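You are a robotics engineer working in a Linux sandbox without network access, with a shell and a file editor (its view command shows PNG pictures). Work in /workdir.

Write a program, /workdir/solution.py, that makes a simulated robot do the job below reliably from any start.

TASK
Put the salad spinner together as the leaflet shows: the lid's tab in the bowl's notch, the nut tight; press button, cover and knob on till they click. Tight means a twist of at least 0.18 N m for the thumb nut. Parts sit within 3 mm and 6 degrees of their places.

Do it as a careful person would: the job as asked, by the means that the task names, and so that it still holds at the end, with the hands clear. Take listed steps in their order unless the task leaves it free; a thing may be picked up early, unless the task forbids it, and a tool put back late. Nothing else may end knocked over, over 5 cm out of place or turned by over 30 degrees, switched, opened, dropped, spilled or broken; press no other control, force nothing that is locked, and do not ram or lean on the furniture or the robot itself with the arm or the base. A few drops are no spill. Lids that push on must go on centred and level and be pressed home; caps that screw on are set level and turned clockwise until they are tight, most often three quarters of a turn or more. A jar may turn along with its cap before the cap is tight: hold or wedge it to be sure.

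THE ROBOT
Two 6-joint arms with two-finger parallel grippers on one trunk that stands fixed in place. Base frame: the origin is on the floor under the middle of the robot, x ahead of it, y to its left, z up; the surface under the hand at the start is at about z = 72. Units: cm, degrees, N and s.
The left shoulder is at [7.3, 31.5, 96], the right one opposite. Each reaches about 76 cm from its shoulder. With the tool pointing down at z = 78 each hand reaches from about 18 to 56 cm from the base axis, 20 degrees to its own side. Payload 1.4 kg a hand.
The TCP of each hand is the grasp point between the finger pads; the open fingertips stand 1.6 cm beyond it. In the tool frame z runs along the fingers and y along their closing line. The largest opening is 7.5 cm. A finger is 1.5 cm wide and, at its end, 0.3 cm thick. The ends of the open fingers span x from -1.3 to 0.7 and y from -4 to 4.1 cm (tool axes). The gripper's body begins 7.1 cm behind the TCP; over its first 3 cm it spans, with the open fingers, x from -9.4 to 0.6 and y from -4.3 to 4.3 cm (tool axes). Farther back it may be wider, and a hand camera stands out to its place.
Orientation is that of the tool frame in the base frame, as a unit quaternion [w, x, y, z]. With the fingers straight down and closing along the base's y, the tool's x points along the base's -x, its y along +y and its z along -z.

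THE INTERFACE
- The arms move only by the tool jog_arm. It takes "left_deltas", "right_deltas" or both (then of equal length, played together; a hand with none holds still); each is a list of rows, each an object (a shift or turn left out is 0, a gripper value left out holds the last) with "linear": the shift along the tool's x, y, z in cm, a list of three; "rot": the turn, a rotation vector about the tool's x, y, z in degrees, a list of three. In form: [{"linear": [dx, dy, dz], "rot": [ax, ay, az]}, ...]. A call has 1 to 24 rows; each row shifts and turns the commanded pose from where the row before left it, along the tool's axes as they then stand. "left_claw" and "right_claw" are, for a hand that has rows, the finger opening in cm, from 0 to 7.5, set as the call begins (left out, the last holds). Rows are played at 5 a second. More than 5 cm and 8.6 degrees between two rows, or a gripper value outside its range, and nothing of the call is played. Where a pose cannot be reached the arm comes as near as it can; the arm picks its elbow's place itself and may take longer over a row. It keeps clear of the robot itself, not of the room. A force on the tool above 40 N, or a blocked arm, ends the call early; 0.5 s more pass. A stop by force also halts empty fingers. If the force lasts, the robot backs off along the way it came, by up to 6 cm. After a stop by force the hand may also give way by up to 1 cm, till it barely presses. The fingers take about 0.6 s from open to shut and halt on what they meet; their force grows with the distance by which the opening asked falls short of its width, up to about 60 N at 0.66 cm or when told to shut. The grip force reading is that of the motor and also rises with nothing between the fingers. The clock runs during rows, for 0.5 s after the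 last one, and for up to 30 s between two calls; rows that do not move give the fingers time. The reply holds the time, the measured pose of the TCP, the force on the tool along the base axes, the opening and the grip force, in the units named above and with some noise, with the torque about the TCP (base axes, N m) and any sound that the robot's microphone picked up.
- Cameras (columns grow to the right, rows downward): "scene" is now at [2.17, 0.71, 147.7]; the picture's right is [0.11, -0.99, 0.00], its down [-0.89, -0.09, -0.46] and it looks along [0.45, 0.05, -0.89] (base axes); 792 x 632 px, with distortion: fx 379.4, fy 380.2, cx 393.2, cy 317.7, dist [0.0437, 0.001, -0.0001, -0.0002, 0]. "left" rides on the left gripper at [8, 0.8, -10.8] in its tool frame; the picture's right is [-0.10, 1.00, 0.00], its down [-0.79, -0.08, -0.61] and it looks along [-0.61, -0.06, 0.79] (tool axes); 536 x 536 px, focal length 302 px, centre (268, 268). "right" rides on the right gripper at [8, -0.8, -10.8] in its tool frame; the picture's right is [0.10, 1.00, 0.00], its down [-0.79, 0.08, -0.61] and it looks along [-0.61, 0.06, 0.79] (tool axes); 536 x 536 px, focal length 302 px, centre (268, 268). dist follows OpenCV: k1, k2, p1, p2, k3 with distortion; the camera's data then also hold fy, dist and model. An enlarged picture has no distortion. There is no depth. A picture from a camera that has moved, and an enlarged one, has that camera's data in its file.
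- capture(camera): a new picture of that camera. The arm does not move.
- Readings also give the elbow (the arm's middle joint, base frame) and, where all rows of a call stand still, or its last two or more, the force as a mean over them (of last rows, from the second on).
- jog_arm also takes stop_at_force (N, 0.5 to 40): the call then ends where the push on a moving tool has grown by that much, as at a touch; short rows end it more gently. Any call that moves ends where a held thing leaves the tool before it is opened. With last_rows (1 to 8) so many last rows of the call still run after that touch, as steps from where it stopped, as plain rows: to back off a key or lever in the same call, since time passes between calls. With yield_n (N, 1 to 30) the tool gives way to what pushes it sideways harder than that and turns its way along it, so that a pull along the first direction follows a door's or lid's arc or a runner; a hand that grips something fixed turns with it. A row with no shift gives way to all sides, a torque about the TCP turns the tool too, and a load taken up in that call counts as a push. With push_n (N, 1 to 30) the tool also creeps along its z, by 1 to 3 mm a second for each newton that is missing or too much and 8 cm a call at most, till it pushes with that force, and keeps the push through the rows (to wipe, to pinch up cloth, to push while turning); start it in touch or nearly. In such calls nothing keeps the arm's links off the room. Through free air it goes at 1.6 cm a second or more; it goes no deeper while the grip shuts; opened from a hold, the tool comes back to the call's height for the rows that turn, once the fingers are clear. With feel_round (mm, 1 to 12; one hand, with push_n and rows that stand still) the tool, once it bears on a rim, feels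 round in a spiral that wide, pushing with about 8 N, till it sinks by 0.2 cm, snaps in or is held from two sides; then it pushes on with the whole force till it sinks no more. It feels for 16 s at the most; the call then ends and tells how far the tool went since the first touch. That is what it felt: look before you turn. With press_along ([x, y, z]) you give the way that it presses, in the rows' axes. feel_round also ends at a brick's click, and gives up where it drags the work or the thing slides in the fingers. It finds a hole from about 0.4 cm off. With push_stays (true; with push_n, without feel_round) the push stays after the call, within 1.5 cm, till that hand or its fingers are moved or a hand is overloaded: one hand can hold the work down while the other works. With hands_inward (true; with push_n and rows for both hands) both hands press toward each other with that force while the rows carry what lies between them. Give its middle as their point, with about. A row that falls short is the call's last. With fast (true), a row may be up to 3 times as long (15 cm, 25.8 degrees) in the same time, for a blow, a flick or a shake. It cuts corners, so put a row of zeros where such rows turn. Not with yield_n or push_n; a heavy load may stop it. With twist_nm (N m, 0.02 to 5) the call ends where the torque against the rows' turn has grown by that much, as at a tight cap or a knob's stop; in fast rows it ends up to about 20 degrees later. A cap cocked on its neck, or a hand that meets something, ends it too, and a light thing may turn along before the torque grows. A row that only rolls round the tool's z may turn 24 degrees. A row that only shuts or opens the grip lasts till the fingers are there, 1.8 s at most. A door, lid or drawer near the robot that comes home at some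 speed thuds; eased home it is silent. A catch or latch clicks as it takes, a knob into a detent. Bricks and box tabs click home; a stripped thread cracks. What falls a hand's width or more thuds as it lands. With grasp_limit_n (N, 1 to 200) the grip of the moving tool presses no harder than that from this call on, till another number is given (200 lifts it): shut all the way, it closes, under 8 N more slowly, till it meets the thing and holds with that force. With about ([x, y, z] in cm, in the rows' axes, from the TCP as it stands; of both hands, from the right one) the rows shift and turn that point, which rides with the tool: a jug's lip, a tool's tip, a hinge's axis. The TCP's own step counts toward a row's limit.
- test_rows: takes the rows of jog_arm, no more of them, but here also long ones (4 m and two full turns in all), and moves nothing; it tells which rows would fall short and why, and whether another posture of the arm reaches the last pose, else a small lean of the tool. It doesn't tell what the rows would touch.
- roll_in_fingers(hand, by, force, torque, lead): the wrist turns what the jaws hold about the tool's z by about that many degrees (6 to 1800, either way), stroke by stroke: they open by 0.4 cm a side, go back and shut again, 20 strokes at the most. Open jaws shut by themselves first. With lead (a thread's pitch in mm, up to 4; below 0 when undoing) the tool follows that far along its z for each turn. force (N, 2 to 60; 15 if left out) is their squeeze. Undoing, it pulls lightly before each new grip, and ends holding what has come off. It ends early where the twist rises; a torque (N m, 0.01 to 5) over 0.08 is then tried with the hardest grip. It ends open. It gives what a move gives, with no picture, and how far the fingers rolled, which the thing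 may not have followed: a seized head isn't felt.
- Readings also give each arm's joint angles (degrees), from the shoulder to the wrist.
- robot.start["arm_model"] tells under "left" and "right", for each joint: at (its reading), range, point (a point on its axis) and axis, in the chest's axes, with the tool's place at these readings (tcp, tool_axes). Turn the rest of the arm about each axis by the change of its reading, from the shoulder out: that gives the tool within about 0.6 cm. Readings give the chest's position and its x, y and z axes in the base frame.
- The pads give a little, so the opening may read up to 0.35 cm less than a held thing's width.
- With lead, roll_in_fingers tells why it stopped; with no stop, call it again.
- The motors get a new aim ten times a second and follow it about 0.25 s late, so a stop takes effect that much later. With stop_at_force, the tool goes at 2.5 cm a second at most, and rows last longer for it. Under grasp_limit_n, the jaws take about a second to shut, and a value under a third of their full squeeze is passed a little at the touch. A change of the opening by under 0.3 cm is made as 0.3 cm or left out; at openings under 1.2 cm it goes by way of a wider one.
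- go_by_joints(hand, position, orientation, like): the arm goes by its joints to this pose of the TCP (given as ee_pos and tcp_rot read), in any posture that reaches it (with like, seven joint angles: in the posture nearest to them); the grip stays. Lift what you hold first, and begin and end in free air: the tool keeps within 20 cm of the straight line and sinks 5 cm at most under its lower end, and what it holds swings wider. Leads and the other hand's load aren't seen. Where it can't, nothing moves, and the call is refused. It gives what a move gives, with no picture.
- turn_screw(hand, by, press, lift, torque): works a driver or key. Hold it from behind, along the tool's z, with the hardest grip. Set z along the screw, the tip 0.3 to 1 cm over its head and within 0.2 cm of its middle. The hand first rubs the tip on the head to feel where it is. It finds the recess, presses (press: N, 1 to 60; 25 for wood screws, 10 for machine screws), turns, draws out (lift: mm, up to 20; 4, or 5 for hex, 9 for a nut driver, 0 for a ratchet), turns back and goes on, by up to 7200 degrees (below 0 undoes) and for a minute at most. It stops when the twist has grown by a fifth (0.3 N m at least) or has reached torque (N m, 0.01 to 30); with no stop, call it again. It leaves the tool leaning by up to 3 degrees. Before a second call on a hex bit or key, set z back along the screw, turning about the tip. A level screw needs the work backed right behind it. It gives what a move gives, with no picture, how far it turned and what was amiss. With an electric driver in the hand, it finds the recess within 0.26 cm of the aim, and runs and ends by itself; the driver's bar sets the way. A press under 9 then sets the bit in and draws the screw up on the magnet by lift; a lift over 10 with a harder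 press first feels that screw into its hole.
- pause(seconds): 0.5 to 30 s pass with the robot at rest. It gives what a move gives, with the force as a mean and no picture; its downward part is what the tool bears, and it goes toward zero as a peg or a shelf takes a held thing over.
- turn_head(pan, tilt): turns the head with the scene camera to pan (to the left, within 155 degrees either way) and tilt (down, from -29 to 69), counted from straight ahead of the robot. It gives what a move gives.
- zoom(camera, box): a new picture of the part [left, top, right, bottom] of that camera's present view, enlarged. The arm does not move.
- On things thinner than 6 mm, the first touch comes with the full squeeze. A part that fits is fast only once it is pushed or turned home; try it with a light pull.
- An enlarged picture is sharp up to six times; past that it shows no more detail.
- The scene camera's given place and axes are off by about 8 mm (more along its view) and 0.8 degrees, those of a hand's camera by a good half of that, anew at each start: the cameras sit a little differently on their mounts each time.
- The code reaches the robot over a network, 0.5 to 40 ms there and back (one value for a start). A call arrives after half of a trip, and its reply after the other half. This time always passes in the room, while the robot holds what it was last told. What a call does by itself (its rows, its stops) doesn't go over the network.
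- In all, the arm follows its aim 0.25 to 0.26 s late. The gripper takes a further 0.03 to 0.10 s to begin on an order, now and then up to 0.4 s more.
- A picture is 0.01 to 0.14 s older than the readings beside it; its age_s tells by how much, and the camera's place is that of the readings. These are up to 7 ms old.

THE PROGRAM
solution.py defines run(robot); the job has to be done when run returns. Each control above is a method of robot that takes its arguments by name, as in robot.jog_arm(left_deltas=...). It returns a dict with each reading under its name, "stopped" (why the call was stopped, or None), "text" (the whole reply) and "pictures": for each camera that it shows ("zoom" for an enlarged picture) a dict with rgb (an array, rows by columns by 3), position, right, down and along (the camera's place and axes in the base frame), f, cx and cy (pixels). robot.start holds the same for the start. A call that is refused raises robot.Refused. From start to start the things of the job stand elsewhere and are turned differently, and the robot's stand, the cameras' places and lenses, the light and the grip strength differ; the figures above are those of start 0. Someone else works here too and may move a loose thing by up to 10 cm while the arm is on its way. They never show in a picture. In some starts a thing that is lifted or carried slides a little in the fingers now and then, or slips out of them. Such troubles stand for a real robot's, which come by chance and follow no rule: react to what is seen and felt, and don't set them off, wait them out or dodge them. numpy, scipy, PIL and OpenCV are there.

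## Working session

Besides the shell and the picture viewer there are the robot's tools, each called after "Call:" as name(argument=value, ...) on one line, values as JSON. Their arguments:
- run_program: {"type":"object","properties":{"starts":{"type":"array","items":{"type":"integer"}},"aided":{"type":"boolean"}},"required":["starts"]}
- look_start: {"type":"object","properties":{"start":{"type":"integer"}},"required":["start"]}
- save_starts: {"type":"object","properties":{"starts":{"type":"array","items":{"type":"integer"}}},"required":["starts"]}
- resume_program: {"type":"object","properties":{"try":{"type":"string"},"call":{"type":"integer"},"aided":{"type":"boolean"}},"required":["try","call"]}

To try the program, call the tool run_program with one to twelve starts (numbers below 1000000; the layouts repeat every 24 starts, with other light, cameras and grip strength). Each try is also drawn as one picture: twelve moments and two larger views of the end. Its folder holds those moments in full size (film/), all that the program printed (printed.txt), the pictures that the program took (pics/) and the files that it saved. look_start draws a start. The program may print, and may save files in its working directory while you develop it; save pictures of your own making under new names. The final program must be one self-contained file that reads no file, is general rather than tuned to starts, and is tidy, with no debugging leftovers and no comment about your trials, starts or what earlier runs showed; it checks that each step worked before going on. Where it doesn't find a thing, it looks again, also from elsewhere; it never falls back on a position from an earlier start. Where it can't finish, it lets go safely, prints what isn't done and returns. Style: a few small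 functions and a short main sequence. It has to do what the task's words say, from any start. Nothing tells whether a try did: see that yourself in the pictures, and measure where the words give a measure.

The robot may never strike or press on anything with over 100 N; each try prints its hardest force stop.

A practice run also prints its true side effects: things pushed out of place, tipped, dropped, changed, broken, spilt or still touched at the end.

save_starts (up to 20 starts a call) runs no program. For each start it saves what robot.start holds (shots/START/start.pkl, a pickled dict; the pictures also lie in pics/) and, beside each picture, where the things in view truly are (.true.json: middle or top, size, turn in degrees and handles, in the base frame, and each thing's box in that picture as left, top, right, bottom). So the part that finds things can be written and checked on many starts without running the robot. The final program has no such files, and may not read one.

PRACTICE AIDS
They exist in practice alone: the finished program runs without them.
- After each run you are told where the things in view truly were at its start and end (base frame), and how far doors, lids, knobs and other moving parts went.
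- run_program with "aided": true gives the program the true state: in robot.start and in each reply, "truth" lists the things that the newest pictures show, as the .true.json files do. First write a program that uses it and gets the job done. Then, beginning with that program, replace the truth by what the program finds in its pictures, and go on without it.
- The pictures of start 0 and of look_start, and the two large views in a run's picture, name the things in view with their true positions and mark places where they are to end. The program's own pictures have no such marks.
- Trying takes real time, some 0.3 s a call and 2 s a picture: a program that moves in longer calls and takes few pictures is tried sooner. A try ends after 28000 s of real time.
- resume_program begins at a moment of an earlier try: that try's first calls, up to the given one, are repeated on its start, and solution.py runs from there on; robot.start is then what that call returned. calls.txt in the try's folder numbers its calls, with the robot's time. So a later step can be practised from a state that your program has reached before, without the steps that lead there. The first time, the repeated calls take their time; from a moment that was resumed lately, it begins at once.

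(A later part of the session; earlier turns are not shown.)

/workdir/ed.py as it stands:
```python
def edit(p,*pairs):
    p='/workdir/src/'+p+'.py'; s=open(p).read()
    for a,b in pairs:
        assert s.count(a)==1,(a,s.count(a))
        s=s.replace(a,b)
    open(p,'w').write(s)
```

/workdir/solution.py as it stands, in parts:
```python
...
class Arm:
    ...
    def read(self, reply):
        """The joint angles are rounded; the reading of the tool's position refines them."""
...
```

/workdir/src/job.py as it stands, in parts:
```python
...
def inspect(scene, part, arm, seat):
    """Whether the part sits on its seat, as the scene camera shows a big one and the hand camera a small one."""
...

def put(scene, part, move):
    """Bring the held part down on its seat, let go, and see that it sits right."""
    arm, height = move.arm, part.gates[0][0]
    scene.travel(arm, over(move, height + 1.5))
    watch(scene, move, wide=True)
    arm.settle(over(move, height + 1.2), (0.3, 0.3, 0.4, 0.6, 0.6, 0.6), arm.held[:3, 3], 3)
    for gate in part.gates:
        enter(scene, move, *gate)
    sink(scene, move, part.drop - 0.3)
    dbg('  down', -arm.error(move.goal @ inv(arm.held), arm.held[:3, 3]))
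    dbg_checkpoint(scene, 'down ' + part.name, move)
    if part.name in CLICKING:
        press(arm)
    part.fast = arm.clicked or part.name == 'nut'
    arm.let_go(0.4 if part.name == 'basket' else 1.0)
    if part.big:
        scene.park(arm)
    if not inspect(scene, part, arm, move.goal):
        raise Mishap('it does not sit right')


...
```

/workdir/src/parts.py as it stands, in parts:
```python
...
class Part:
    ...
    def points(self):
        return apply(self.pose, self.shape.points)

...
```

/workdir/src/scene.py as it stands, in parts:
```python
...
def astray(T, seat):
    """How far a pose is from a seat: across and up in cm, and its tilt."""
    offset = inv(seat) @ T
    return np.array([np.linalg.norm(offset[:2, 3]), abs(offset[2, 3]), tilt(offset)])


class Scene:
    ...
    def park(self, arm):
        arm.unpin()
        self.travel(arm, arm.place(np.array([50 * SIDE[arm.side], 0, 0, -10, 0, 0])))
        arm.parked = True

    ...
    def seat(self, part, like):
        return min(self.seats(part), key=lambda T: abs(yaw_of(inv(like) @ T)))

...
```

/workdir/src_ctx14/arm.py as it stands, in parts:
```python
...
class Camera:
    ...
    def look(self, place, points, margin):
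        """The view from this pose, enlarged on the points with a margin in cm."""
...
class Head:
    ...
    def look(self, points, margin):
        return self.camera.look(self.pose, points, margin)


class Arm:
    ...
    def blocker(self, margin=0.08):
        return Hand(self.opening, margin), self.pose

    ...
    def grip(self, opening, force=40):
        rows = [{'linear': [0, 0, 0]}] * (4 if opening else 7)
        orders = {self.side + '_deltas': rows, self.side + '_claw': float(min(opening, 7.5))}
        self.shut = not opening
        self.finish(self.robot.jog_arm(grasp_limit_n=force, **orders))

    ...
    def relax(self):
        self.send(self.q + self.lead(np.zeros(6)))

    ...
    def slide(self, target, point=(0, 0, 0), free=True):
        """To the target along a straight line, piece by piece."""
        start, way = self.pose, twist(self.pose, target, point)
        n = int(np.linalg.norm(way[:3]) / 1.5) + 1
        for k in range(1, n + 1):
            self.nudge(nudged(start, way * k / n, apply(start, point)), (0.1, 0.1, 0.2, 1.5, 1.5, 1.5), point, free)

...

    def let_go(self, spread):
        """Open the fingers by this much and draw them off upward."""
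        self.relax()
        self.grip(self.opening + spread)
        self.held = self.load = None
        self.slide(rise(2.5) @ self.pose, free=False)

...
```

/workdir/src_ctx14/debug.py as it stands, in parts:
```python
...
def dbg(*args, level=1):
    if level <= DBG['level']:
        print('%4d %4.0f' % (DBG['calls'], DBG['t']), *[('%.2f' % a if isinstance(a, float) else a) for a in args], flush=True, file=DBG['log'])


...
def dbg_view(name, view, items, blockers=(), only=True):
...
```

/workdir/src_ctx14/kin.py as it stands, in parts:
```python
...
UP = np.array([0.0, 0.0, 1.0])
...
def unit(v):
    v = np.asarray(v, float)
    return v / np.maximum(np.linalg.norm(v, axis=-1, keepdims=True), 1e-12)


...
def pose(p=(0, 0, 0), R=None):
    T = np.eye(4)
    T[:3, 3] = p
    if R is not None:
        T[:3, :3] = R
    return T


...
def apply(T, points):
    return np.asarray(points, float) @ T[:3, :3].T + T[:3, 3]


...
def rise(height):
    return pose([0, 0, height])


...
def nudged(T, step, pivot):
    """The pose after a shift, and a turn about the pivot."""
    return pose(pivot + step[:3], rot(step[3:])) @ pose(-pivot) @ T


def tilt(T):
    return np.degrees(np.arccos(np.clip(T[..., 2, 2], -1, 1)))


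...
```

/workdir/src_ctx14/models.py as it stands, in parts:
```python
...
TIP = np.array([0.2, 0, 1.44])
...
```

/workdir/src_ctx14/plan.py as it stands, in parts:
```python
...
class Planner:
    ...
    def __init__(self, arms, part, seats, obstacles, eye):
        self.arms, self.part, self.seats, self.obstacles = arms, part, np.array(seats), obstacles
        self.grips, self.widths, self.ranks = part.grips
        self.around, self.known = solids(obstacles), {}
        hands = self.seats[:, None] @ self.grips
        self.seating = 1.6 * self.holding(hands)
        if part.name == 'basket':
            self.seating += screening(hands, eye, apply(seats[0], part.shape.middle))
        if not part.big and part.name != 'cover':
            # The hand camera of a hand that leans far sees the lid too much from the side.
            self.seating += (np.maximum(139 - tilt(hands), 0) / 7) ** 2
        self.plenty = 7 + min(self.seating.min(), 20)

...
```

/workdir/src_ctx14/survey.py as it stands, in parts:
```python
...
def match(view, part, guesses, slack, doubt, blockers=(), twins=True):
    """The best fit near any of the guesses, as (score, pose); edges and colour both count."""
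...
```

```bash
cd /workdir && cat build.py && cat src/exp_put.py && python - <<'EOF'
from ed import edit
edit('arm',("""    def let_go(self, spread):
        \"\"\"Open the fingers by this much and draw them off upward.\"\"\"
        self.relax()
        self.grip(self.opening + spread)
        self.held = self.load = None
        self.slide""","""    def loosen(self, spread):
        self.relax()
        self.grip(self.opening + spread)
        self.held = self.load = None

    def let_go(self, spread):
        \"\"\"Open the fingers by this much and draw them off upward.\"\"\"
        self.loosen(spread)
        self.slide"""))
edit('job',("""def put(scene, part, move):""","""def drop_in(scene, arm, basket, seat):
    \"\"\"Let the basket drop. A finger that is wedged between it and the bowl would lift both, so it is first righted.\"\"\"
    arm.loosen(0.4)
    for _ in range(4):
        view = scene.head.look(basket.points(), 2)
        score, T = match(view, basket, [seat, basket.pose], 1.0, (0.5, 5), [arm.blocker(0.5)], False)
        dbg('  DROP', score, (T - seat)[:3, 3], tilt(T))
        dbg_view('drop: %.2f' % score, view, [(basket.shape, T)], [arm.blocker(0.5)])
        if T[2, 3] < seat[2, 3] + 0.4:
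            break
        tip = apply(arm.pose, TIP)
        arm.slide(nudged(arm.pose, np.r_[0, 0, 0, 4 * unit(np.cross(UP, seat[:3, 3] - tip))], tip), TIP, free=False)
    arm.slide(rise(2.5) @ arm.pose, free=False)


def put(scene, part, move):"""),
("""    arm.let_go(0.4 if part.name == 'basket' else 1.0)
""","""    if part.name == 'basket':
        drop_in(scene, arm, part, move.goal)
    else:
        arm.let_go(1.0)
"""))
EOF
cat > src/exp_drop.py <<'EOF'

def experiment(scene):
    move=scene.move; arm=move.arm; part=arm.load
    drop_in(scene, arm, part, move.goal)
    scene.park(arm)
    print(inspect(scene, part, arm, move.goal))
EOF
```

```text
"""python build.py [final] [level=N] [stop=NAME] [resume=RUN/ck_x.pkl] [exp=FILE]"""
import sys,re,base64,pickle,glob
opt=dict(a.split('=') if '=' in a else (a,1) for a in sys.argv[1:])
text=''.join(open(f'/workdir/src/{k}.py').read() for k in ('kin','vis','models','parts','survey','arm','plan','scene','job'))
if 'final' in opt:
    text=''.join(l for l in text.splitlines(True) if not re.match(r'\s*dbg(_\w+)?\(',l))
    assert 'dbg' not in text
else:
    res=None
    if 'resume' in opt:
        run,name=opt['resume'].split('/'); f=glob.glob(f'/workdir/runs/{run}*/ck_{name}.pkl')[0]; raw=open(f,'rb').read(); res=base64.b64encode(raw).decode()
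        print('resume try',f.split('/')[-2],'call',pickle.loads(raw)['calls'])
    if 'exp' in opt: text+='\n\n'+open(f'/workdir/src/{opt["exp"]}.py').read()
    text+='\n\nRESUME_VALUE = %r\n'%res+open('/workdir/src/debug.py').read().replace('LEVEL_VALUE',str(opt.get('level',1))).replace('STOP_VALUE',repr(opt.get('stop')))
compile(text,'solution','exec'); open('/workdir/solution.py','w').write(text)
def experiment(job):
    move = job.move; arm = move.arm; part = arm.load
    job.travel(arm, job.over(move, part.gates[0][0] + 1.5))
    job.watch(move, wide=True)
    rng = np.random.default_rng(0)
    for k in range(12):
        c = DBG['calls']
        ok = job.enter(move, *part.gates[0])
        print(ok, DBG['calls'] - c, end=' ')
        arm.slide(job.over(move, part.gates[0][0] + 1.0), arm.held[:3, 3], free=False)
        arm.go(nudged(arm.pose, rng.normal(0, 1, 6) * [.3, .3, .1, 1, 1, 1], arm.pose[:3, 3]))
```

```bash
cd /workdir && python build.py resume=064_start172/down_basket exp=exp_drop level=2
```

```text
resume try 064_start172 call 110
```

Call:
resume_program(try="064_start172", call=110)

```text
start 172: the program ran to its end; ended at 147 s after 9 calls; force stops 0; side effects: sp basket is still touched; sp bowl is still touched; picture: runs/065_start172/film.png
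truly, at the start (base frame, cm): spinner basket middle [58.3, -29.1, 76.5], turned -92.0 degrees; drive plate middle [61.3, -51.0, 75.2], turned 43.0 degrees; spinner lid middle [57.1, 18.4, 76.0], turned -83.0 degrees; bearing bush middle [40.5, 11.2, 73.5], turned -11.0 degrees; small gear middle [38.9, 30.7, 73.6], turned 14.0 degrees; large gear middle [38.7, 21.7, 74.6], turned -100.0 degrees; crank arm middle [38.0, -33.9, 73.8], turned -88.0 degrees; brake button middle [46.0, 33.8, 74.0], turned 62.0 degrees; gear cover middle [43.0, -23.2, 74.4], turned -6.0 degrees; thumb nut middle [36.7, -56.3, 72.7], turned -163.0 degrees; crank knob middle [55.9, 37.3, 74.0], turned 167.0 degrees; left drying board middle [52.2, 22.9, 72.4], turned -83.0 degrees; spinner bowl middle [55.0, -7.0, 76.9], turned -90.0 degrees; right drying board middle [53.5, -38.9, 72.4], turned -92.0 degrees
truly, at the end (base frame, cm): spinner basket middle [27.7, -44.5, 97.4], turned -136.0 degrees; drive plate middle [61.3, -51.0, 75.2], turned 43.0 degrees; spinner lid middle [57.1, 18.4, 76.0], turned -83.0 degrees; bearing bush middle [40.5, 11.2, 73.5], turned -11.0 degrees; small gear middle [38.9, 30.7, 73.6], turned 14.0 degrees; large gear middle [38.7, 21.7, 74.6], turned -100.0 degrees; crank arm middle [38.0, -33.9, 73.8], turned -88.0 degrees; brake button middle [46.0, 33.8, 74.0], turned 62.0 degrees; gear cover middle [43.0, -23.2, 74.4], turned -6.0 degrees; crank knob middle [55.9, 37.3, 74.0], turned 167.0 degrees; spinner bowl middle [27.6, -44.6, 97.5], turned -148.0 degrees; right drying board middle [53.5, -38.9, 72.4], turned -92.0 degrees
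False
real time 57 s, cpu 5 s, calls 119
```

```bash
cd /workdir && cat runs/065_start172/log.txt | cut -c1-200; python - <<'EOF'
import cv2,glob,numpy as np
fs=sorted(glob.glob('/workdir/runs/065_start172/v*drop*.jpg'))+['/workdir/runs/064_start172/v0110_watch_basket.jpg']
cv2.imwrite('/workdir/v/a.png',np.hstack([cv2.imread(f) for f in fs]))
EOF
```

```text
 113  137   DROP 0.75 [-0.07 -0.16  0.19] 3.70
 114  140       step [ 0.   -1.51  0.    0.92  0.    0.  ] went [ 0.02 -0.67 -0.06  0.72  0.   -0.  ] lag [ 0.01 -3.32 -0.09  1.25  0.27 -0.14]
 115  140       step [ 0.   -2.32  0.    1.11  0.    0.  ] went [ 0.07 -0.94 -0.01  2.01 -0.61  0.  ] lag [-0.04 -3.85 -0.14  0.16  0.88 -0.14]
 119  147   INSPECT basket 0.10 (55.05 -7.30 76.12 t0.9 y15.3) [1.43 3.17 1.03] yaw 0.19
```

View /workdir/v/a.png

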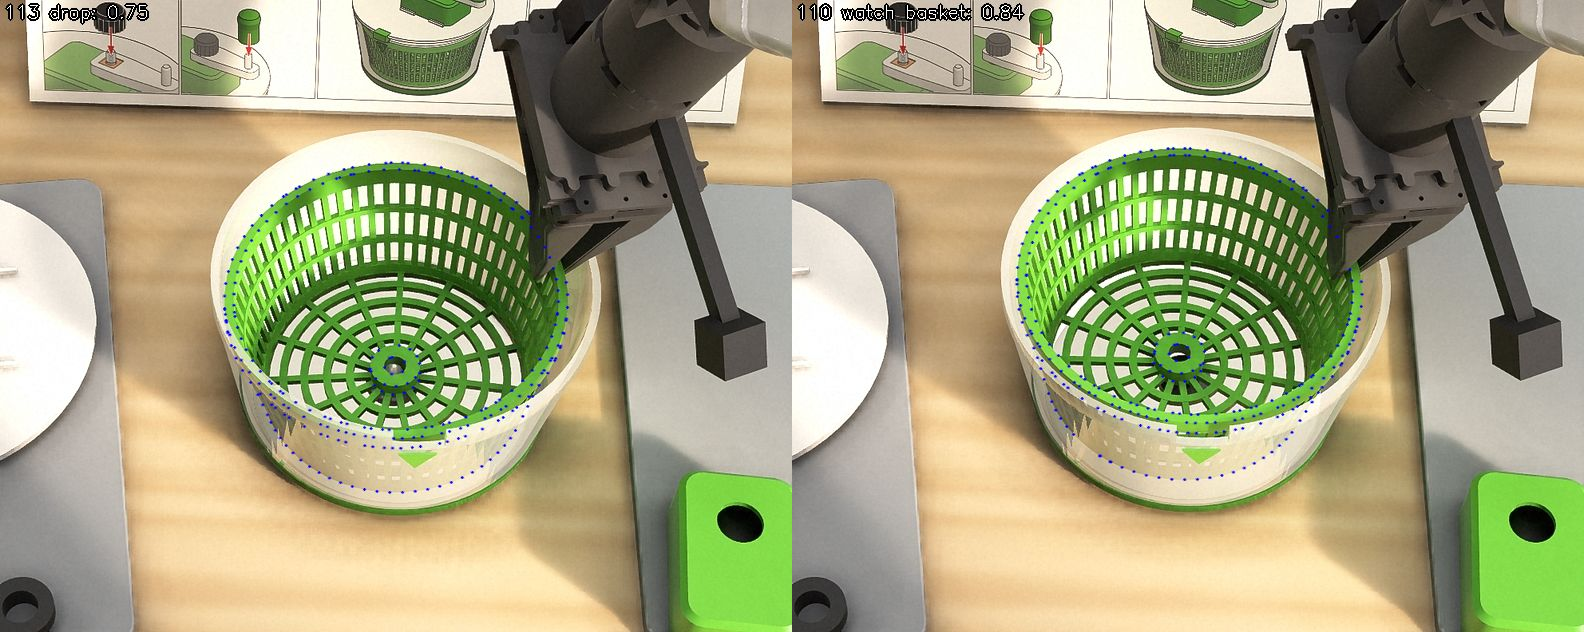

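```bash
cd /workdir && python - <<'EOF'
from ed import edit
edit('job',("        if T[2, 3] < seat[2, 3] + 0.4:\n","        if np.all(astray(T, seat) < (9, 0.3, 1.2)):\n"))
EOF
python build.py resume=064_start172/down_basket exp=exp_drop level=2
```

```text
resume try 064_start172 call 110
```

Call:
resume_program(try="064_start172", call=110)

```text
start 172: the program ran to its end; ended at 152 s after 16 calls; force stops 0; side effects: none; picture: runs/066_start172/film.png
truly, at the start (base frame, cm): spinner basket middle [58.3, -29.1, 76.5], turned -92.0 degrees; drive plate middle [61.3, -51.0, 75.2], turned 43.0 degrees; spinner lid middle [57.1, 18.4, 76.0], turned -83.0 degrees; bearing bush middle [40.5, 11.2, 73.5], turned -11.0 degrees; small gear middle [38.9, 30.7, 73.6], turned 14.0 degrees; large gear middle [38.7, 21.7, 74.6], turned -100.0 degrees; crank arm middle [38.0, -33.9, 73.8], turned -88.0 degrees; brake button middle [46.0, 33.8, 74.0], turned 62.0 degrees; gear cover middle [43.0, -23.2, 74.4], turned -6.0 degrees; thumb nut middle [36.7, -56.3, 72.7], turned -163.0 degrees; crank knob middle [55.9, 37.3, 74.0], turned 167.0 degrees; left drying board middle [52.2, 22.9, 72.4], turned -83.0 degrees; spinner bowl middle [55.0, -7.0, 76.9], turned -90.0 degrees; right drying board middle [53.5, -38.9, 72.4], turned -92.0 degrees
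truly, at the end (base frame, cm): spinner basket middle [54.7, -6.9, 76.6], turned -77.0 degrees; drive plate middle [61.3, -51.0, 75.2], turned 43.0 degrees; spinner lid middle [57.1, 18.4, 76.0], turned -83.0 degrees; bearing bush middle [40.5, 11.2, 73.5], turned -11.0 degrees; small gear middle [38.9, 30.7, 73.6], turned 14.0 degrees; large gear middle [38.7, 21.7, 74.6], turned -100.0 degrees; crank arm middle [38.0, -33.9, 73.8], turned -88.0 degrees; brake button middle [46.0, 33.8, 74.0], turned 62.0 degrees; gear cover middle [43.0, -23.2, 74.4], turned -6.0 degrees; thumb nut middle [36.7, -56.3, 72.7], turned -163.0 degrees; crank knob middle [55.9, 37.3, 74.0], turned 167.0 degrees; right drying board middle [53.5, -38.9, 72.4], turned -92.0 degrees
True
real time 18 s, cpu 7 s, calls 126
```

```bash
cd /workdir && cat runs/066_start172/log.txt | cut -c1-200
```

```text
 113  137   DROP 0.73 [-0.07 -0.15  0.21] 3.70
 114  139       step [ 1.32 -0.17  0.    0.   -3.85  0.  ] went [ 1.33 -0.33 -0.16  0.06 -3.49 -0.1 ] lag [ 0.3  -2.32  0.01 -0.19 -1.3  -0.03]
 115  139   DROP 0.55 [-0.08 -0.04  0.07] 1.45
 116  141       step [ 1.3   0.    0.    0.   -3.76  0.  ] went [ 1.07 -0.07  0.01 -0.01 -3.31  0.  ] lag [ 0.53 -0.36 -0.16 -0.13 -1.39 -0.14]
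 117  141   DROP 0.79 [-0.11 -0.02  0.02] 2.25
 118  142       step [ 1.37  0.    0.    0.   -3.96  0.  ] went [ 1.22  0.06 -0.13  0.09 -3.9  -0.  ] lag [ 0.45 -0.48 -0.03 -0.23 -1.   -0.14]
 119  142   DROP 0.77 [-0.14  0.05  0.  ] 1.09
 120  144       step [ 1.39  0.    0.    0.   -4.02  0.  ] went [ 1.18  0.05 -0.12  0.15 -3.7  -0.1 ] lag [ 0.51 -0.48 -0.04 -0.29 -1.26 -0.04]
 121  145       step [ 0.  -1.5  0.   0.9  0.   0. ] went [-0.03 -1.44 -0.06  1.11 -0.11  0.1 ] lag [ 0.06 -2.54 -0.09  0.84  0.38 -0.24]
 122  145       step [ 0.   -1.54  0.    0.64  0.23  0.  ] went [-0.02 -1.72 -0.01  0.6   0.72 -0.01] lag [ 0.05 -2.26 -0.14  1.09  1.   -0.13]
 126  152   INSPECT basket 0.77 (55.69 -6.02 72.91 t0.1 y17.1) [0.14 0.04 0.16] yaw -0.00
```

```bash
cd /workdir && python - <<'EOF'
from ed import edit
edit('job',("""    for _ in range(4):
        view = scene.head.look(basket""","""    for _ in range(3):
        view = scene.head.look(basket"""),("        if np.all(astray(T, seat) < (9, 0.3, 1.2)):\n","        if np.all(astray(T, seat)[1:] < (0.3, 1.3)):\n"))
EOF
python build.py stop=basket
```

```text
(no output)
```

Call:
run_program(starts=[48,112,162,168,131,133,137,144,136,41,135,172])

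```text
start 48: the program ran to its end; ended at 136 s after 116 calls; force stops 0; side effects: none; picture: runs/067_start48/film.png
truly, at the start (base frame, cm): spinner basket middle [58.3, -13.8, 76.5], turned -86.0 degrees; drive plate middle [57.7, -37.7, 75.2], turned 83.0 degrees; spinner lid middle [56.3, 30.5, 76.0], turned -94.0 degrees; bearing bush middle [38.3, 24.3, 73.5], turned 130.0 degrees; small gear middle [44.7, 45.8, 73.6], turned -143.0 degrees; large gear middle [38.6, 40.0, 74.6], turned -15.0 degrees; crank arm middle [37.7, -18.5, 73.8], turned -67.0 degrees; brake button middle [31.4, 53.2, 73.2], turned 22.0 degrees; gear cover middle [39.3, 8.0, 73.6], turned -76.0 degrees; thumb nut middle [41.1, -39.5, 73.5], turned -150.0 degrees; crank knob middle [57.4, 45.3, 74.0], turned 139.0 degrees; spinner bowl middle [55.0, 8.0, 76.9], turned -90.0 degrees; right drying board middle [54.5, -24.1, 72.4], turned -86.0 degrees; left drying board middle [52.4, 35.8, 72.4], turned -94.0 degrees
truly, at the end (base frame, cm): spinner basket middle [55.0, 8.1, 76.6], turned -58.0 degrees; drive plate middle [57.7, -37.7, 75.2], turned 83.0 degrees; spinner lid middle [56.3, 30.5, 76.0], turned -94.0 degrees; bearing bush middle [38.3, 24.3, 73.5], turned 130.0 degrees; small gear middle [44.7, 45.8, 73.6], turned -143.0 degrees; large gear middle [38.6, 40.0, 74.6], turned -15.0 degrees; crank arm middle [37.7, -18.5, 73.8], turned -67.0 degrees; brake button middle [31.4, 53.2, 73.2], turned 22.0 degrees; gear cover middle [39.3, 8.0, 73.6], turned -76.0 degrees; thumb nut middle [41.1, -39.5, 73.5], turned -150.0 degrees; crank knob middle [57.4, 45.3, 74.0], turned 139.0 degrees
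stopped early
real time 290 s, cpu 46 s, calls 116

start 112: the program ran to its end; ended at 141 s after 123 calls; force stops 0; side effects: none; picture: runs/067_start112/film.png
truly, at the start (base frame, cm): spinner basket middle [59.4, -21.4, 76.5], turned 8.0 degrees; drive plate middle [53.6, -41.7, 75.2], turned 85.0 degrees; spinner lid middle [55.9, 28.7, 76.0], turned -89.0 degrees; bearing bush middle [39.8, 25.0, 73.5], turned -81.0 degrees; small gear middle [37.6, 31.2, 73.6], turned 8.0 degrees; large gear middle [38.4, 37.4, 74.6], turned 43.0 degrees; crank arm middle [39.4, -23.9, 74.1], turned -172.0 degrees; brake button middle [36.8, 47.0, 74.0], turned 89.0 degrees; gear cover middle [37.7, -9.0, 74.1], turned 6.0 degrees; thumb nut middle [38.0, -38.5, 73.5], turned 55.0 degrees; crank knob middle [53.1, 47.0, 74.0], turned 34.0 degrees; left drying board middle [51.5, 33.7, 72.4], turned -89.0 degrees; right drying board middle [51.4, -29.6, 72.4], turned -89.0 degrees; spinner bowl middle [55.0, 3.0, 76.9], turned -90.0 degrees
truly, at the end (base frame, cm): spinner basket middle [54.7, 3.0, 76.6], turned 37.0 degrees; drive plate middle [53.6, -41.7, 75.2], turned 85.0 degrees; spinner lid middle [55.9, 28.7, 76.0], turned -89.0 degrees; bearing bush middle [39.8, 25.0, 73.5], turned -81.0 degrees; small gear middle [37.6, 31.2, 73.6], turned 8.0 degrees; large gear middle [38.4, 37.4, 74.6], turned 43.0 degrees; crank arm middle [39.4, -23.9, 74.1], turned -172.0 degrees; brake button middle [36.8, 47.0, 74.0], turned 89.0 degrees; gear cover middle [37.7, -9.0, 74.1], turned 6.0 degrees; thumb nut middle [38.0, -38.5, 73.5], turned 55.0 degrees; crank knob middle [53.1, 47.0, 74.0], turned 34.0 degrees; left drying board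 middle [51.5, 33.7, 72.4], turned -89.0 degrees
stopped early
real time 306 s, cpu 47 s, calls 123

start 162: the program ran to its end; ended at 146 s after 127 calls; force stops 0; side effects: none; picture: runs/067_start162/film.png
truly, at the start (base frame, cm): spinner basket middle [57.4, -23.5, 76.5], turned -90.0 degrees; drive plate middle [64.6, -43.5, 75.2], turned 97.0 degrees; spinner lid middle [56.8, 20.5, 76.0], turned -90.0 degrees; bearing bush middle [40.7, 17.1, 73.5], turned 160.0 degrees; small gear middle [37.1, 26.0, 73.4], turned -10.0 degrees; large gear middle [41.4, 34.1, 74.6], turned 56.0 degrees; crank arm middle [36.8, -23.2, 73.9], turned 132.0 degrees; brake button middle [36.4, 11.9, 73.2], turned -6.0 degrees; gear cover middle [36.8, -5.5, 73.6], turned 164.0 degrees; thumb nut middle [36.3, -41.0, 72.7], turned -95.0 degrees; left drying board middle [52.5, 25.5, 72.4], turned -90.0 degrees; spinner bowl middle [55.0, -2.0, 76.9], turned -90.0 degrees; right drying board middle [52.9, -33.5, 72.4], turned -90.0 degrees
truly, at the end (base frame, cm): spinner basket middle [55.0, -2.0, 76.6], turned -60.0 degrees; drive plate middle [64.6, -43.5, 75.2], turned 97.0 degrees; spinner lid middle [56.8, 20.5, 76.0], turned -90.0 degrees; bearing bush middle [40.7, 17.1, 73.5], turned 160.0 degrees; small gear middle [37.1, 26.0, 73.4], turned -10.0 degrees; large gear middle [41.4, 34.1, 74.6], turned 56.0 degrees; crank arm middle [36.8, -23.2, 73.9], turned 132.0 degrees; brake button middle [36.4, 11.9, 73.2], turned -6.0 degrees; gear cover middle [36.8, -5.5, 73.6], turned 164.0 degrees; thumb nut middle [36.3, -41.0, 72.7], turned -95.0 degrees; crank knob middle [61.3, 35.2, 74.0], turned -76.0 degrees
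stopped early
real time 311 s, cpu 50 s, calls 127

start 168: the program ran to its end; ended at 144 s after 127 calls; force stops 0; side effects: none; picture: runs/067_start168/film.png
truly, at the start (base frame, cm): spinner basket middle [58.3, -13.9, 76.5], turned -86.0 degrees; drive plate middle [57.7, -37.8, 75.2], turned 83.0 degrees; spinner lid middle [56.4, 30.5, 76.0], turned -94.0 degrees; bearing bush middle [38.3, 24.2, 73.5], turned 130.0 degrees; small gear middle [44.7, 45.8, 73.6], turned -143.0 degrees; large gear middle [38.6, 40.0, 74.6], turned -15.0 degrees; crank arm middle [37.7, -18.6, 73.8], turned -67.0 degrees; brake button middle [31.4, 53.1, 73.2], turned 22.0 degrees; gear cover middle [39.3, 8.0, 73.6], turned -77.0 degrees; thumb nut middle [41.0, -39.6, 73.5], turned -150.0 degrees; left drying board middle [52.4, 35.8, 72.4], turned -94.0 degrees; right drying board middle [54.4, -24.1, 72.4], turned -86.0 degrees; spinner bowl middle [55.0, 8.0, 76.9], turned -90.0 degrees
truly, at the end (base frame, cm): spinner basket middle [54.8, 7.9, 76.6], turned -68.0 degrees; drive plate middle [57.7, -37.8, 75.2], turned 83.0 degrees; spinner lid middle [56.4, 30.5, 76.0], turned -94.0 degrees; bearing bush middle [38.3, 24.2, 73.5], turned 130.0 degrees; small gear middle [44.7, 45.8, 73.6], turned -143.0 degrees; large gear middle [38.6, 40.0, 74.6], turned -15.0 degrees; crank arm middle [37.7, -18.6, 73.8], turned -67.0 degrees; brake button middle [31.4, 53.1, 73.2], turned 22.0 degrees; gear cover middle [39.3, 8.0, 73.6], turned -77.0 degrees; thumb nut middle [41.0, -39.6, 73.5], turned -150.0 degrees; crank knob middle [57.4, 45.3, 74.0], turned 139.0 degrees
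stopped early
real time 302 s, cpu 47 s, calls 127

start 131: the program ran to its end; ended at 138 s after 120 calls; force stops 0; side effects: none; picture: runs/067_start131/film.png
truly, at the start (base frame, cm): spinner basket middle [59.7, -25.4, 76.5], turned 95.0 degrees; drive plate middle [64.4, -46.1, 75.2], turned -162.0 degrees; spinner lid middle [58.5, 20.3, 76.0], turned -88.0 degrees; bearing bush middle [37.0, 13.6, 72.7], turned -71.0 degrees; small gear middle [41.1, 18.8, 73.6], turned 97.0 degrees; large gear middle [42.7, 27.2, 74.6], turned -88.0 degrees; crank arm middle [36.9, -33.5, 74.1], turned 69.0 degrees; brake button middle [43.9, 37.5, 74.0], turned -119.0 degrees; gear cover middle [39.5, -21.0, 74.4], turned 126.0 degrees; thumb nut middle [38.5, -50.1, 73.5], turned -105.0 degrees; crank knob middle [56.0, 39.7, 73.9], turned -145.0 degrees; right drying board middle [51.7, -35.5, 72.4], turned -89.0 degrees; left drying board middle [54.0, 25.1, 72.4], turned -88.0 degrees
truly, at the end (base frame, cm): spinner basket middle [54.9, -2.0, 76.6], turned 123.0 degrees; drive plate middle [64.4, -46.1, 75.2], turned -162.0 degrees; spinner lid middle [58.5, 20.3, 76.0], turned -88.0 degrees; bearing bush middle [37.0, 13.6, 72.7], turned -71.0 degrees; small gear middle [41.1, 18.8, 73.6], turned 97.0 degrees; large gear middle [42.7, 27.2, 74.6], turned -88.0 degrees; crank arm middle [36.9, -33.5, 74.1], turned 69.0 degrees; brake button middle [43.9, 37.5, 74.0], turned -119.0 degrees; gear cover middle [39.5, -21.0, 74.4], turned 126.0 degrees; thumb nut middle [38.5, -50.1, 73.5], turned -105.0 degrees; crank knob middle [56.0, 39.7, 73.9], turned -145.0 degrees; right drying board middle [51.7, -35.5, 72.4], turned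 -89.0 degrees
stopped early
real time 299 s, cpu 48 s, calls 120

start 133: the program ran to its end; ended at 143 s after 128 calls; force stops 0; side effects: none; picture: runs/067_start133/film.png
truly, at the start (base frame, cm): spinner basket middle [60.2, -22.7, 76.5], turned -80.0 degrees; drive plate middle [65.5, -47.4, 75.2], turned 130.0 degrees; spinner lid middle [56.8, 20.5, 76.0], turned -90.0 degrees; bearing bush middle [41.3, 13.0, 73.5], turned -90.0 degrees; small gear middle [45.6, 33.5, 73.6], turned -163.0 degrees; large gear middle [43.6, 42.3, 74.3], turned -13.0 degrees; crank arm middle [39.8, -31.3, 74.1], turned 16.0 degrees; brake button middle [43.7, 26.7, 74.0], turned 21.0 degrees; gear cover middle [34.9, -18.1, 74.2], turned 117.0 degrees; thumb nut middle [38.1, -51.8, 73.3], turned -113.0 degrees; crank knob middle [54.0, 43.2, 73.2], turned 65.0 degrees; right drying board middle [52.5, -33.8, 72.4], turned -87.0 degrees; left drying board middle [52.5, 25.5, 72.4], turned -90.0 degrees; spinner bowl middle [55.0, -2.0, 76.9], turned -90.0 degrees
truly, at the end (base frame, cm): spinner basket middle [54.9, -2.1, 76.6], turned -54.0 degrees; drive plate middle [65.5, -47.4, 75.2], turned 130.0 degrees; spinner lid middle [56.8, 20.5, 76.0], turned -90.0 degrees; bearing bush middle [41.3, 13.0, 73.5], turned -90.0 degrees; small gear middle [45.6, 33.5, 73.6], turned -163.0 degrees; large gear middle [43.6, 42.3, 74.3], turned -13.0 degrees; crank arm middle [39.8, -31.3, 74.1], turned 16.0 degrees; brake button middle [43.7, 26.7, 74.0], turned 21.0 degrees; gear cover middle [34.9, -18.1, 74.2], turned 117.0 degrees; thumb nut middle [38.1, -51.8, 73.3], turned -113.0 degrees; crank knob middle [54.0, 43.2, 73.2],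 turned 65.0 degrees
stopped early
real time 309 s, cpu 49 s, calls 128

start 137: the program ran to its end; ended at 139 s after 126 calls; force stops 0; side effects: none; picture: runs/067_start137/film.png
truly, at the start (base frame, cm): spinner basket middle [55.7, -23.3, 76.5], turned -84.0 degrees; drive plate middle [67.4, -44.3, 75.2], turned 155.0 degrees; spinner lid middle [60.5, 24.1, 76.0], turned -88.0 degrees; bearing bush middle [45.2, 16.2, 73.5], turned -88.0 degrees; small gear middle [49.3, 40.1, 73.6], turned 11.0 degrees; large gear middle [45.5, 27.8, 74.6], turned -60.0 degrees; crank arm middle [38.0, -36.5, 74.1], turned -80.0 degrees; brake button middle [37.1, 31.0, 73.2], turned -144.0 degrees; gear cover middle [35.8, -18.5, 74.3], turned 147.0 degrees; thumb nut middle [39.0, -53.2, 73.3], turned -19.0 degrees; crank knob middle [61.0, 37.1, 74.0], turned 50.0 degrees; right drying board middle [52.4, -33.7, 72.4], turned -84.0 degrees; left drying board middle [56.1, 29.0, 72.4], turned -88.0 degrees
truly, at the end (base frame, cm): spinner basket middle [54.9, -2.0, 76.6], turned -57.0 degrees; drive plate middle [67.4, -44.3, 75.2], turned 155.0 degrees; spinner lid middle [60.5, 24.1, 76.0], turned -88.0 degrees; bearing bush middle [45.2, 16.2, 73.5], turned -88.0 degrees; small gear middle [49.3, 40.1, 73.6], turned 11.0 degrees; large gear middle [45.5, 27.8, 74.6], turned -60.0 degrees; crank arm middle [38.0, -36.5, 74.1], turned -80.0 degrees; brake button middle [37.1, 31.0, 73.2], turned -144.0 degrees; gear cover middle [35.8, -18.5, 74.3], turned 147.0 degrees; thumb nut middle [39.0, -53.2, 73.3], turned -19.0 degrees; crank knob middle [61.0, 37.1, 74.0], turned 50.0 degrees
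stopped early
real time 298 s, cpu 46 s, calls 126

start 144: the program ran to its end; ended at 140 s after 125 calls; force stops 0; side effects: none; picture: runs/067_start144/film.png
truly, at the start (base frame, cm): spinner basket middle [58.3, -13.8, 76.5], turned -86.0 degrees; drive plate middle [57.7, -37.7, 75.2], turned 83.0 degrees; spinner lid middle [56.3, 30.5, 76.0], turned -94.0 degrees; bearing bush middle [38.3, 24.3, 73.5], turned 130.0 degrees; small gear middle [44.7, 45.8, 73.6], turned -143.0 degrees; large gear middle [38.6, 40.0, 74.6], turned -15.0 degrees; crank arm middle [37.7, -18.5, 73.8], turned -67.0 degrees; brake button middle [31.4, 53.2, 73.2], turned 22.0 degrees; gear cover middle [39.3, 8.0, 73.6], turned -76.0 degrees; thumb nut middle [41.1, -39.5, 73.5], turned -150.0 degrees; crank knob middle [57.4, 45.3, 74.0], turned 139.0 degrees; left drying board middle [52.4, 35.8, 72.4], turned -94.0 degrees; spinner bowl middle [55.0, 8.0, 76.9], turned -90.0 degrees; right drying board middle [54.5, -24.1, 72.4], turned -86.0 degrees
truly, at the end (base frame, cm): spinner basket middle [55.0, 7.9, 76.6], turned -67.0 degrees; drive plate middle [57.7, -37.7, 75.2], turned 83.0 degrees; spinner lid middle [56.3, 30.5, 76.0], turned -94.0 degrees; bearing bush middle [38.3, 24.3, 73.5], turned 130.0 degrees; small gear middle [44.7, 45.8, 73.6], turned -143.0 degrees; large gear middle [38.6, 40.0, 74.6], turned -15.0 degrees; crank arm middle [37.7, -18.5, 73.8], turned -67.0 degrees; brake button middle [31.4, 53.2, 73.2], turned 22.0 degrees; gear cover middle [39.3, 8.0, 73.6], turned -76.0 degrees; thumb nut middle [41.1, -39.5, 73.5], turned -150.0 degrees; crank knob middle [57.4, 45.3, 74.0], turned 139.0 degrees
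stopped early
real time 304 s, cpu 48 s, calls 125

start 136: the program ran to its end; ended at 136 s after 120 calls; force stops 0; side effects: none; picture: runs/067_start136/film.png
truly, at the start (base frame, cm): spinner basket middle [59.4, -21.4, 76.5], turned 8.0 degrees; drive plate middle [53.6, -41.7, 75.2], turned 85.0 degrees; spinner lid middle [55.9, 28.7, 76.0], turned -89.0 degrees; bearing bush middle [39.8, 25.0, 73.5], turned -81.0 degrees; small gear middle [37.6, 31.2, 73.6], turned 8.0 degrees; large gear middle [38.4, 37.4, 74.6], turned 43.0 degrees; crank arm middle [39.4, -23.9, 74.1], turned -172.0 degrees; brake button middle [36.8, 47.0, 74.0], turned 89.0 degrees; gear cover middle [37.7, -9.0, 74.1], turned 6.0 degrees; thumb nut middle [38.0, -38.5, 73.5], turned 55.0 degrees; crank knob middle [53.1, 47.0, 74.0], turned 34.0 degrees; left drying board middle [51.5, 33.7, 72.4], turned -89.0 degrees; right drying board middle [51.4, -29.6, 72.4], turned -89.0 degrees; spinner bowl middle [55.0, 3.0, 76.9], turned -90.0 degrees
truly, at the end (base frame, cm): spinner basket middle [54.9, 3.1, 76.6], turned 38.0 degrees; drive plate middle [53.6, -41.7, 75.2], turned 85.0 degrees; spinner lid middle [55.9, 28.7, 76.0], turned -89.0 degrees; bearing bush middle [39.8, 25.0, 73.5], turned -81.0 degrees; small gear middle [37.6, 31.2, 73.6], turned 8.0 degrees; large gear middle [38.4, 37.4, 74.6], turned 43.0 degrees; crank arm middle [39.4, -23.9, 74.1], turned -172.0 degrees; brake button middle [36.8, 47.0, 74.0], turned 89.0 degrees; gear cover middle [37.7, -9.0, 74.1], turned 6.0 degrees; thumb nut middle [38.0, -38.5, 73.5], turned 55.0 degrees; crank knob middle [53.1, 47.0, 74.0], turned 34.0 degrees; left drying board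 middle [51.5, 33.7, 72.4], turned -89.0 degrees
stopped early
real time 299 s, cpu 48 s, calls 120

start 41: the program ran to its end; ended at 135 s after 120 calls; force stops 0; side effects: none; picture: runs/067_start41/film.png
truly, at the start (base frame, cm): spinner basket middle [55.7, -23.3, 76.5], turned -84.0 degrees; drive plate middle [67.4, -44.3, 75.2], turned 155.0 degrees; spinner lid middle [60.5, 24.1, 76.0], turned -88.0 degrees; bearing bush middle [45.2, 16.2, 73.5], turned -88.0 degrees; small gear middle [49.2, 40.1, 73.6], turned 11.0 degrees; large gear middle [45.5, 27.8, 74.6], turned -60.0 degrees; crank arm middle [38.1, -36.5, 74.1], turned -80.0 degrees; brake button middle [37.1, 31.0, 73.2], turned -144.0 degrees; gear cover middle [35.8, -18.5, 74.3], turned 147.0 degrees; thumb nut middle [39.1, -53.2, 73.3], turned -19.0 degrees; crank knob middle [61.0, 37.1, 74.0], turned 50.0 degrees; right drying board middle [52.4, -33.7, 72.4], turned -84.0 degrees
truly, at the end (base frame, cm): spinner basket middle [54.9, -2.1, 76.6], turned -53.0 degrees; drive plate middle [67.4, -44.3, 75.2], turned 155.0 degrees; spinner lid middle [60.5, 24.1, 76.0], turned -88.0 degrees; bearing bush middle [45.2, 16.2, 73.5], turned -88.0 degrees; small gear middle [49.2, 40.1, 73.6], turned 11.0 degrees; large gear middle [45.5, 27.8, 74.6], turned -60.0 degrees; crank arm middle [38.1, -36.5, 74.1], turned -80.0 degrees; brake button middle [37.1, 31.0, 73.2], turned -144.0 degrees; gear cover middle [35.8, -18.5, 74.3], turned 147.0 degrees; thumb nut middle [39.1, -53.2, 73.3], turned -19.0 degrees; crank knob middle [61.0, 37.1, 74.0], turned 50.0 degrees
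stopped early
real time 292 s, cpu 47 s, calls 120

start 135: the program ran to its end; ended at 147 s after 143 calls; force stops 0; side effects: none; picture: runs/067_start135/film.png
truly, at the start (base frame, cm): spinner basket middle [56.8, -33.0, 76.5], turned -88.0 degrees; drive plate middle [58.7, -55.5, 75.2], turned 106.0 degrees; spinner lid middle [58.8, 11.6, 76.0], turned -89.0 degrees; bearing bush middle [39.2, 2.3, 73.2], turned 96.0 degrees; small gear middle [43.4, 10.8, 73.6], turned -89.0 degrees; large gear middle [49.3, 28.7, 74.6], turned 179.0 degrees; crank arm middle [40.5, -40.3, 74.1], turned 58.0 degrees; brake button middle [42.3, 37.4, 73.2], turned -83.0 degrees; gear cover middle [35.0, -21.8, 74.0], turned 90.0 degrees; thumb nut middle [36.2, -51.9, 72.7], turned -180.0 degrees; crank knob middle [64.5, 28.6, 74.0], turned 52.0 degrees; right drying board middle [52.6, -43.1, 72.4], turned -88.0 degrees
truly, at the end (base frame, cm): spinner basket middle [54.8, -11.9, 76.6], turned -54.0 degrees; drive plate middle [58.7, -55.5, 75.2], turned 106.0 degrees; spinner lid middle [58.8, 11.6, 76.0], turned -89.0 degrees; bearing bush middle [39.2, 2.3, 73.2], turned 96.0 degrees; small gear middle [43.4, 10.8, 73.6], turned -89.0 degrees; large gear middle [49.3, 28.7, 74.6], turned 179.0 degrees; crank arm middle [40.5, -40.3, 74.1], turned 58.0 degrees; brake button middle [42.3, 37.4, 73.2], turned -83.0 degrees; gear cover middle [35.0, -21.8, 74.0], turned 90.0 degrees; thumb nut middle [36.2, -51.9, 72.7], turned -180.0 degrees; crank knob middle [64.5, 28.6, 74.0], turned 52.0 degrees; right drying board middle [52.6, -43.1, 72.4], turned -88.0 degrees
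stopped early
real time 310 s, cpu 49 s, calls 143

start 172: the program ran to its end; ended at 140 s after 123 calls; force stops 0; side effects: none; picture: runs/067_start172/film.png
truly, at the start (base frame, cm): spinner basket middle [58.3, -29.1, 76.5], turned -92.0 degrees; drive plate middle [61.3, -51.0, 75.2], turned 43.0 degrees; spinner lid middle [57.1, 18.4, 76.0], turned -83.0 degrees; bearing bush middle [40.5, 11.2, 73.5], turned -11.0 degrees; small gear middle [38.9, 30.7, 73.6], turned 14.0 degrees; large gear middle [38.7, 21.7, 74.6], turned -100.0 degrees; crank arm middle [38.0, -33.9, 73.8], turned -88.0 degrees; brake button middle [46.0, 33.8, 74.0], turned 62.0 degrees; gear cover middle [43.0, -23.2, 74.4], turned -6.0 degrees; thumb nut middle [36.7, -56.3, 72.7], turned -163.0 degrees; crank knob middle [55.9, 37.3, 74.0], turned 167.0 degrees; left drying board middle [52.2, 22.9, 72.4], turned -83.0 degrees; spinner bowl middle [55.0, -7.0, 76.9], turned -90.0 degrees; right drying board middle [53.5, -38.9, 72.4], turned -92.0 degrees
truly, at the end (base frame, cm): spinner basket middle [54.9, -6.9, 76.6], turned -80.0 degrees; drive plate middle [61.3, -51.0, 75.2], turned 43.0 degrees; spinner lid middle [57.1, 18.4, 76.0], turned -83.0 degrees; bearing bush middle [40.5, 11.2, 73.5], turned -11.0 degrees; small gear middle [38.9, 30.7, 73.6], turned 14.0 degrees; large gear middle [38.7, 21.7, 74.6], turned -100.0 degrees; crank arm middle [38.0, -33.9, 73.8], turned -88.0 degrees; brake button middle [46.0, 33.8, 74.0], turned 62.0 degrees; gear cover middle [43.0, -23.2, 74.4], turned -6.0 degrees; thumb nut middle [36.7, -56.3, 72.7], turned -163.0 degrees; crank knob middle [55.9, 37.3, 74.0], turned 167.0 degrees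; right drying board middle [53.5, -38.9, 72.4], turned -92.0 degrees
stopped early
real time 300 s, cpu 48 s, calls 123
```

```bash
cd /workdir; for d in runs/067_start*; do echo $d; grep -h "DROP\|INSPECT\|MISHAP\|  down" $d/log.txt | cut -c1-120; done
```

```text
runs/067_start112
 109  125   down [-0.17  0.13  1.08 -0.14 -0.05 -0.81]
 112  127   DROP 0.76 [-0.13 -0.02  0.03] 2.67
 114  129   DROP 0.78 [-0.14 -0.02  0.04] 2.08
 116  130   DROP 0.79 [-0.13 -0.01  0.03] 2.19
 123  141   INSPECT basket 0.76 (54.44 2.74 72.91 t0.0 y31.7) [0.13 0.02 0.21] yaw -0.02
runs/067_start131
 111  126   down [-0.14 -0.23  1.06 -1.29  0.02 -3.26]
 114  129   DROP 0.83 [ 0.02 -0.02  0.03] 0.03
 120  138   INSPECT basket 0.85 (54.49 -2.43 72.95 t0.0 y28.7) [0.02 0.03 0.02] yaw -0.31
runs/067_start133
 114  128   down [-0.17  0.23  0.89  0.45 -0.29 -1.45]
 117  130   DROP 0.78 [ 0.13 -0.04  0.08] 3.75
 119  132   DROP 0.79 [ 0.13 -0.05  0.08] 3.80
 121  133   DROP 0.79 [ 0.13 -0.07  0.07] 3.78
 128  143   INSPECT basket 0.80 (54.00 -2.61 72.90 t0.0 y28.0) [0.17 0.03 0.13] yaw 0.05
runs/067_start135
 131  132   down [ 0.29  0.18  1.1   0.5  -1.11 -0.73]
 134  135   DROP 0.81 [-0.01  0.08  0.03] 2.79
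 136  137   DROP 0.80 [-0.02  0.08  0.  ] 1.56
 138  139   DROP 0.81 [-0.02  0.09 -0.01] 0.71
 143  147   INSPECT basket 0.80 (54.76 -10.99 72.92 t0.0 y29.7) [0.09 0.02 0.17] yaw -0.38
runs/067_start136
 107  121   down [-0.21  0.01  1.04 -1.24 -0.71 -1.11]
 110  123   DROP 0.79 [0.01 0.08 0.05] 2.34
 112  125   DROP 0.77 [0.   0.08 0.05] 1.83
 114  126   DROP 0.77 [-0.    0.07  0.04] 1.34
 120  136   INSPECT basket 0.78 (55.37 2.78 72.91 t0.1 y32.1) [0.08 0.   0.19] yaw 0.08
runs/067_start137
 112  123   down [-0.37  0.03  0.91 -0.46  0.76 -2.86]
 115  126   DROP 0.84 [ 0.02 -0.01  0.05] 2.13
 117  127   DROP 0.82 [ 0.02 -0.01  0.04] 1.69
 119  129   DROP 0.82 [ 0.02 -0.01  0.03] 1.38
 126  139   INSPECT basket 0.82 (54.94 -2.10 72.95 t0.0 y27.4) [0.02 0.   0.14] yaw -0.18
runs/067_start144
 111  123   down [ 0.32  0.29  1.01  0.74 -0.76 -1.48]
 114  126   DROP 0.73 [ 0.09 -0.08  0.09] 3.36
 116  127   DROP 0.71 [ 0.09 -0.08  0.09] 3.27
 118  128   DROP 0.70 [ 0.08 -0.04  0.09] 3.44
 125  140   INSPECT basket 0.78 (53.67 7.25 72.93 t0.0 y16.2) [0.17 0.01 0.04] yaw 0.30
runs/067_start162
 113  130   down [ 0.11  0.06  1.11  0.11 -0.65 -2.13]
 116  132   DROP 0.77 [0.1  0.   0.02] 2.36
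 118  134   DROP 0.77 [0.1  0.   0.02] 2.03
 120  136   DROP 0.78 [ 0.1 -0.   0. ] 1.53
 127  146   INSPECT basket 0.77 (55.47 -1.32 72.90 t0.1 y29.5) [0.1  0.02 0.2 ] yaw 0.40
runs/067_start168
 114  128   down [ 0.21 -0.06  1.15 -0.11 -0.32 -1.36]
 117  130   DROP 0.83 [-0.1  -0.11  0.04] 1.67
 119  132   DROP 0.83 [-0.11 -0.11  0.04] 1.40
 121  133   DROP 0.82 [-0.1  -0.11  0.03] 1.24
 127  144   INSPECT basket 0.81 (54.85 6.31 72.94 t0.0 y14.8) [0.15 0.01 0.13] yaw 0.13
runs/067_start172
 110  126   down [-0.    0.05  1.01 -0.28  0.1  -1.53]
 113  128   DROP 0.76 [0.09 0.02 0.04] 3.02
 115  130   DROP 0.77 [0.07 0.03 0.02] 1.73
 117  131   DROP 0.77 [ 0.08  0.04 -0.01] 0.97
 123  140   INSPECT basket 0.77 (55.89 -6.03 72.92 t0.0 y12.6) [0.08 0.02 0.03] yaw 0.43
runs/067_start41
 106  118   down [-0.26  0.1   0.76 -0.73 -0.48  0.26]
 109  121   DROP 0.81 [-0.02 -0.08  0.1 ] 3.49
 111  122   DROP 0.82 [-0.02 -0.08  0.09] 3.27
 113  124   DROP 0.81 [-0.01 -0.08  0.09] 3.25
 120  134   INSPECT basket 0.82 (55.02 -1.62 72.94 t0.0 y30.4) [0.17 0.02 0.14] yaw -0.03
runs/067_start48
 105  121   down [-0.32  0.01  1.03 -1.07  0.61 -0.82]
 108  124   DROP 0.84 [0.05 0.05 0.07] 1.66
 110  125   DROP 0.82 [0.05 0.05 0.06] 0.99
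 116  136   INSPECT basket 0.85 (54.98 8.38 72.91 t0.0 y28.4) [0.06 0.04 0.02] yaw 0.26
```

```bash
cd /workdir && python - <<'EOF'
import re
p='/workdir/src/job.py'; s=open(p).read()
a=s.index('def drop_in'); b=s.index('def put(scene')
s=s[:a]+'''def drop_in(scene, arm, basket, seat):
    """Let go of the basket and see that it stays down.

    The outer finger leans on the bowl's rim and, wedged there, would lift both: so the hand is first turned inward."""
    arm.loosen(0.4)
    tip, low = apply(arm.pose, TIP), arm.pose
    for _ in range(3):
        low = nudged(low, np.r_[0, 0, 0, 8 * unit(np.cross(UP, seat[:3, 3] - tip))], tip)
        for target in (pose(tip - apply(arm.pose, TIP)) @ arm.pose, low, rise(2.5) @ low):
            arm.slide(target, TIP, free=False)
        view = scene.head.look(basket.points(), 2)
        score, T = match(view, basket, [seat, basket.pose], 1.5, (0.5, 5), [arm.blocker(0.5)], False)
        dbg('  DROP', score, (T - seat)[:3, 3], tilt(T))
        dbg_view('drop: %.2f' % score, view, [(basket.shape, T)], [arm.blocker(0.5)])
        if astray(T, seat)[1] < 0.45:
            return


'''+s[b:]
open(p,'w').write(s)
EOF
python build.py resume=064_start172/down_basket exp=exp_drop level=2 && sed -i 's/np.r_\[0, 0, 0, 8 \* unit(np.cross(UP, seat/np.r_[0, 0, 0, (8 if _ else 0) * unit(np.cross(UP, seat/' solution.py && grep -n "8 if _" solution.py; grep -n "def nudged" -A6 src/kin.py;  grep -n "def twist" -A6 src/kin.py
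```

```text
resume try 064_start172 call 110
1743:        low = nudged(low, np.r_[0, 0, 0, (8 if _ else 0) * unit(np.cross(UP, seat[:3, 3] - tip))], tip)
99:def nudged(T, step, pivot):
100-    """The pose after a shift, and a turn about the pivot."""
101-    return pose(pivot + step[:3], rot(step[3:])) @ pose(-pivot) @ T
102-
103-
104-def tilt(T):
105-    return np.degrees(np.arccos(np.clip(T[..., 2, 2], -1, 1)))
94:def twist(A, B, point=(0, 0, 0)):
95-    """Shift of a point, and turn, in base axes, that take pose A to pose B."""
96-    return np.r_[apply(B, point) - apply(A, point), rotvec(B[:3, :3] @ A[:3, :3].T)]
97-
98-
99-def nudged(T, step, pivot):
100-    """The pose after a shift, and a turn about the pivot."""
```

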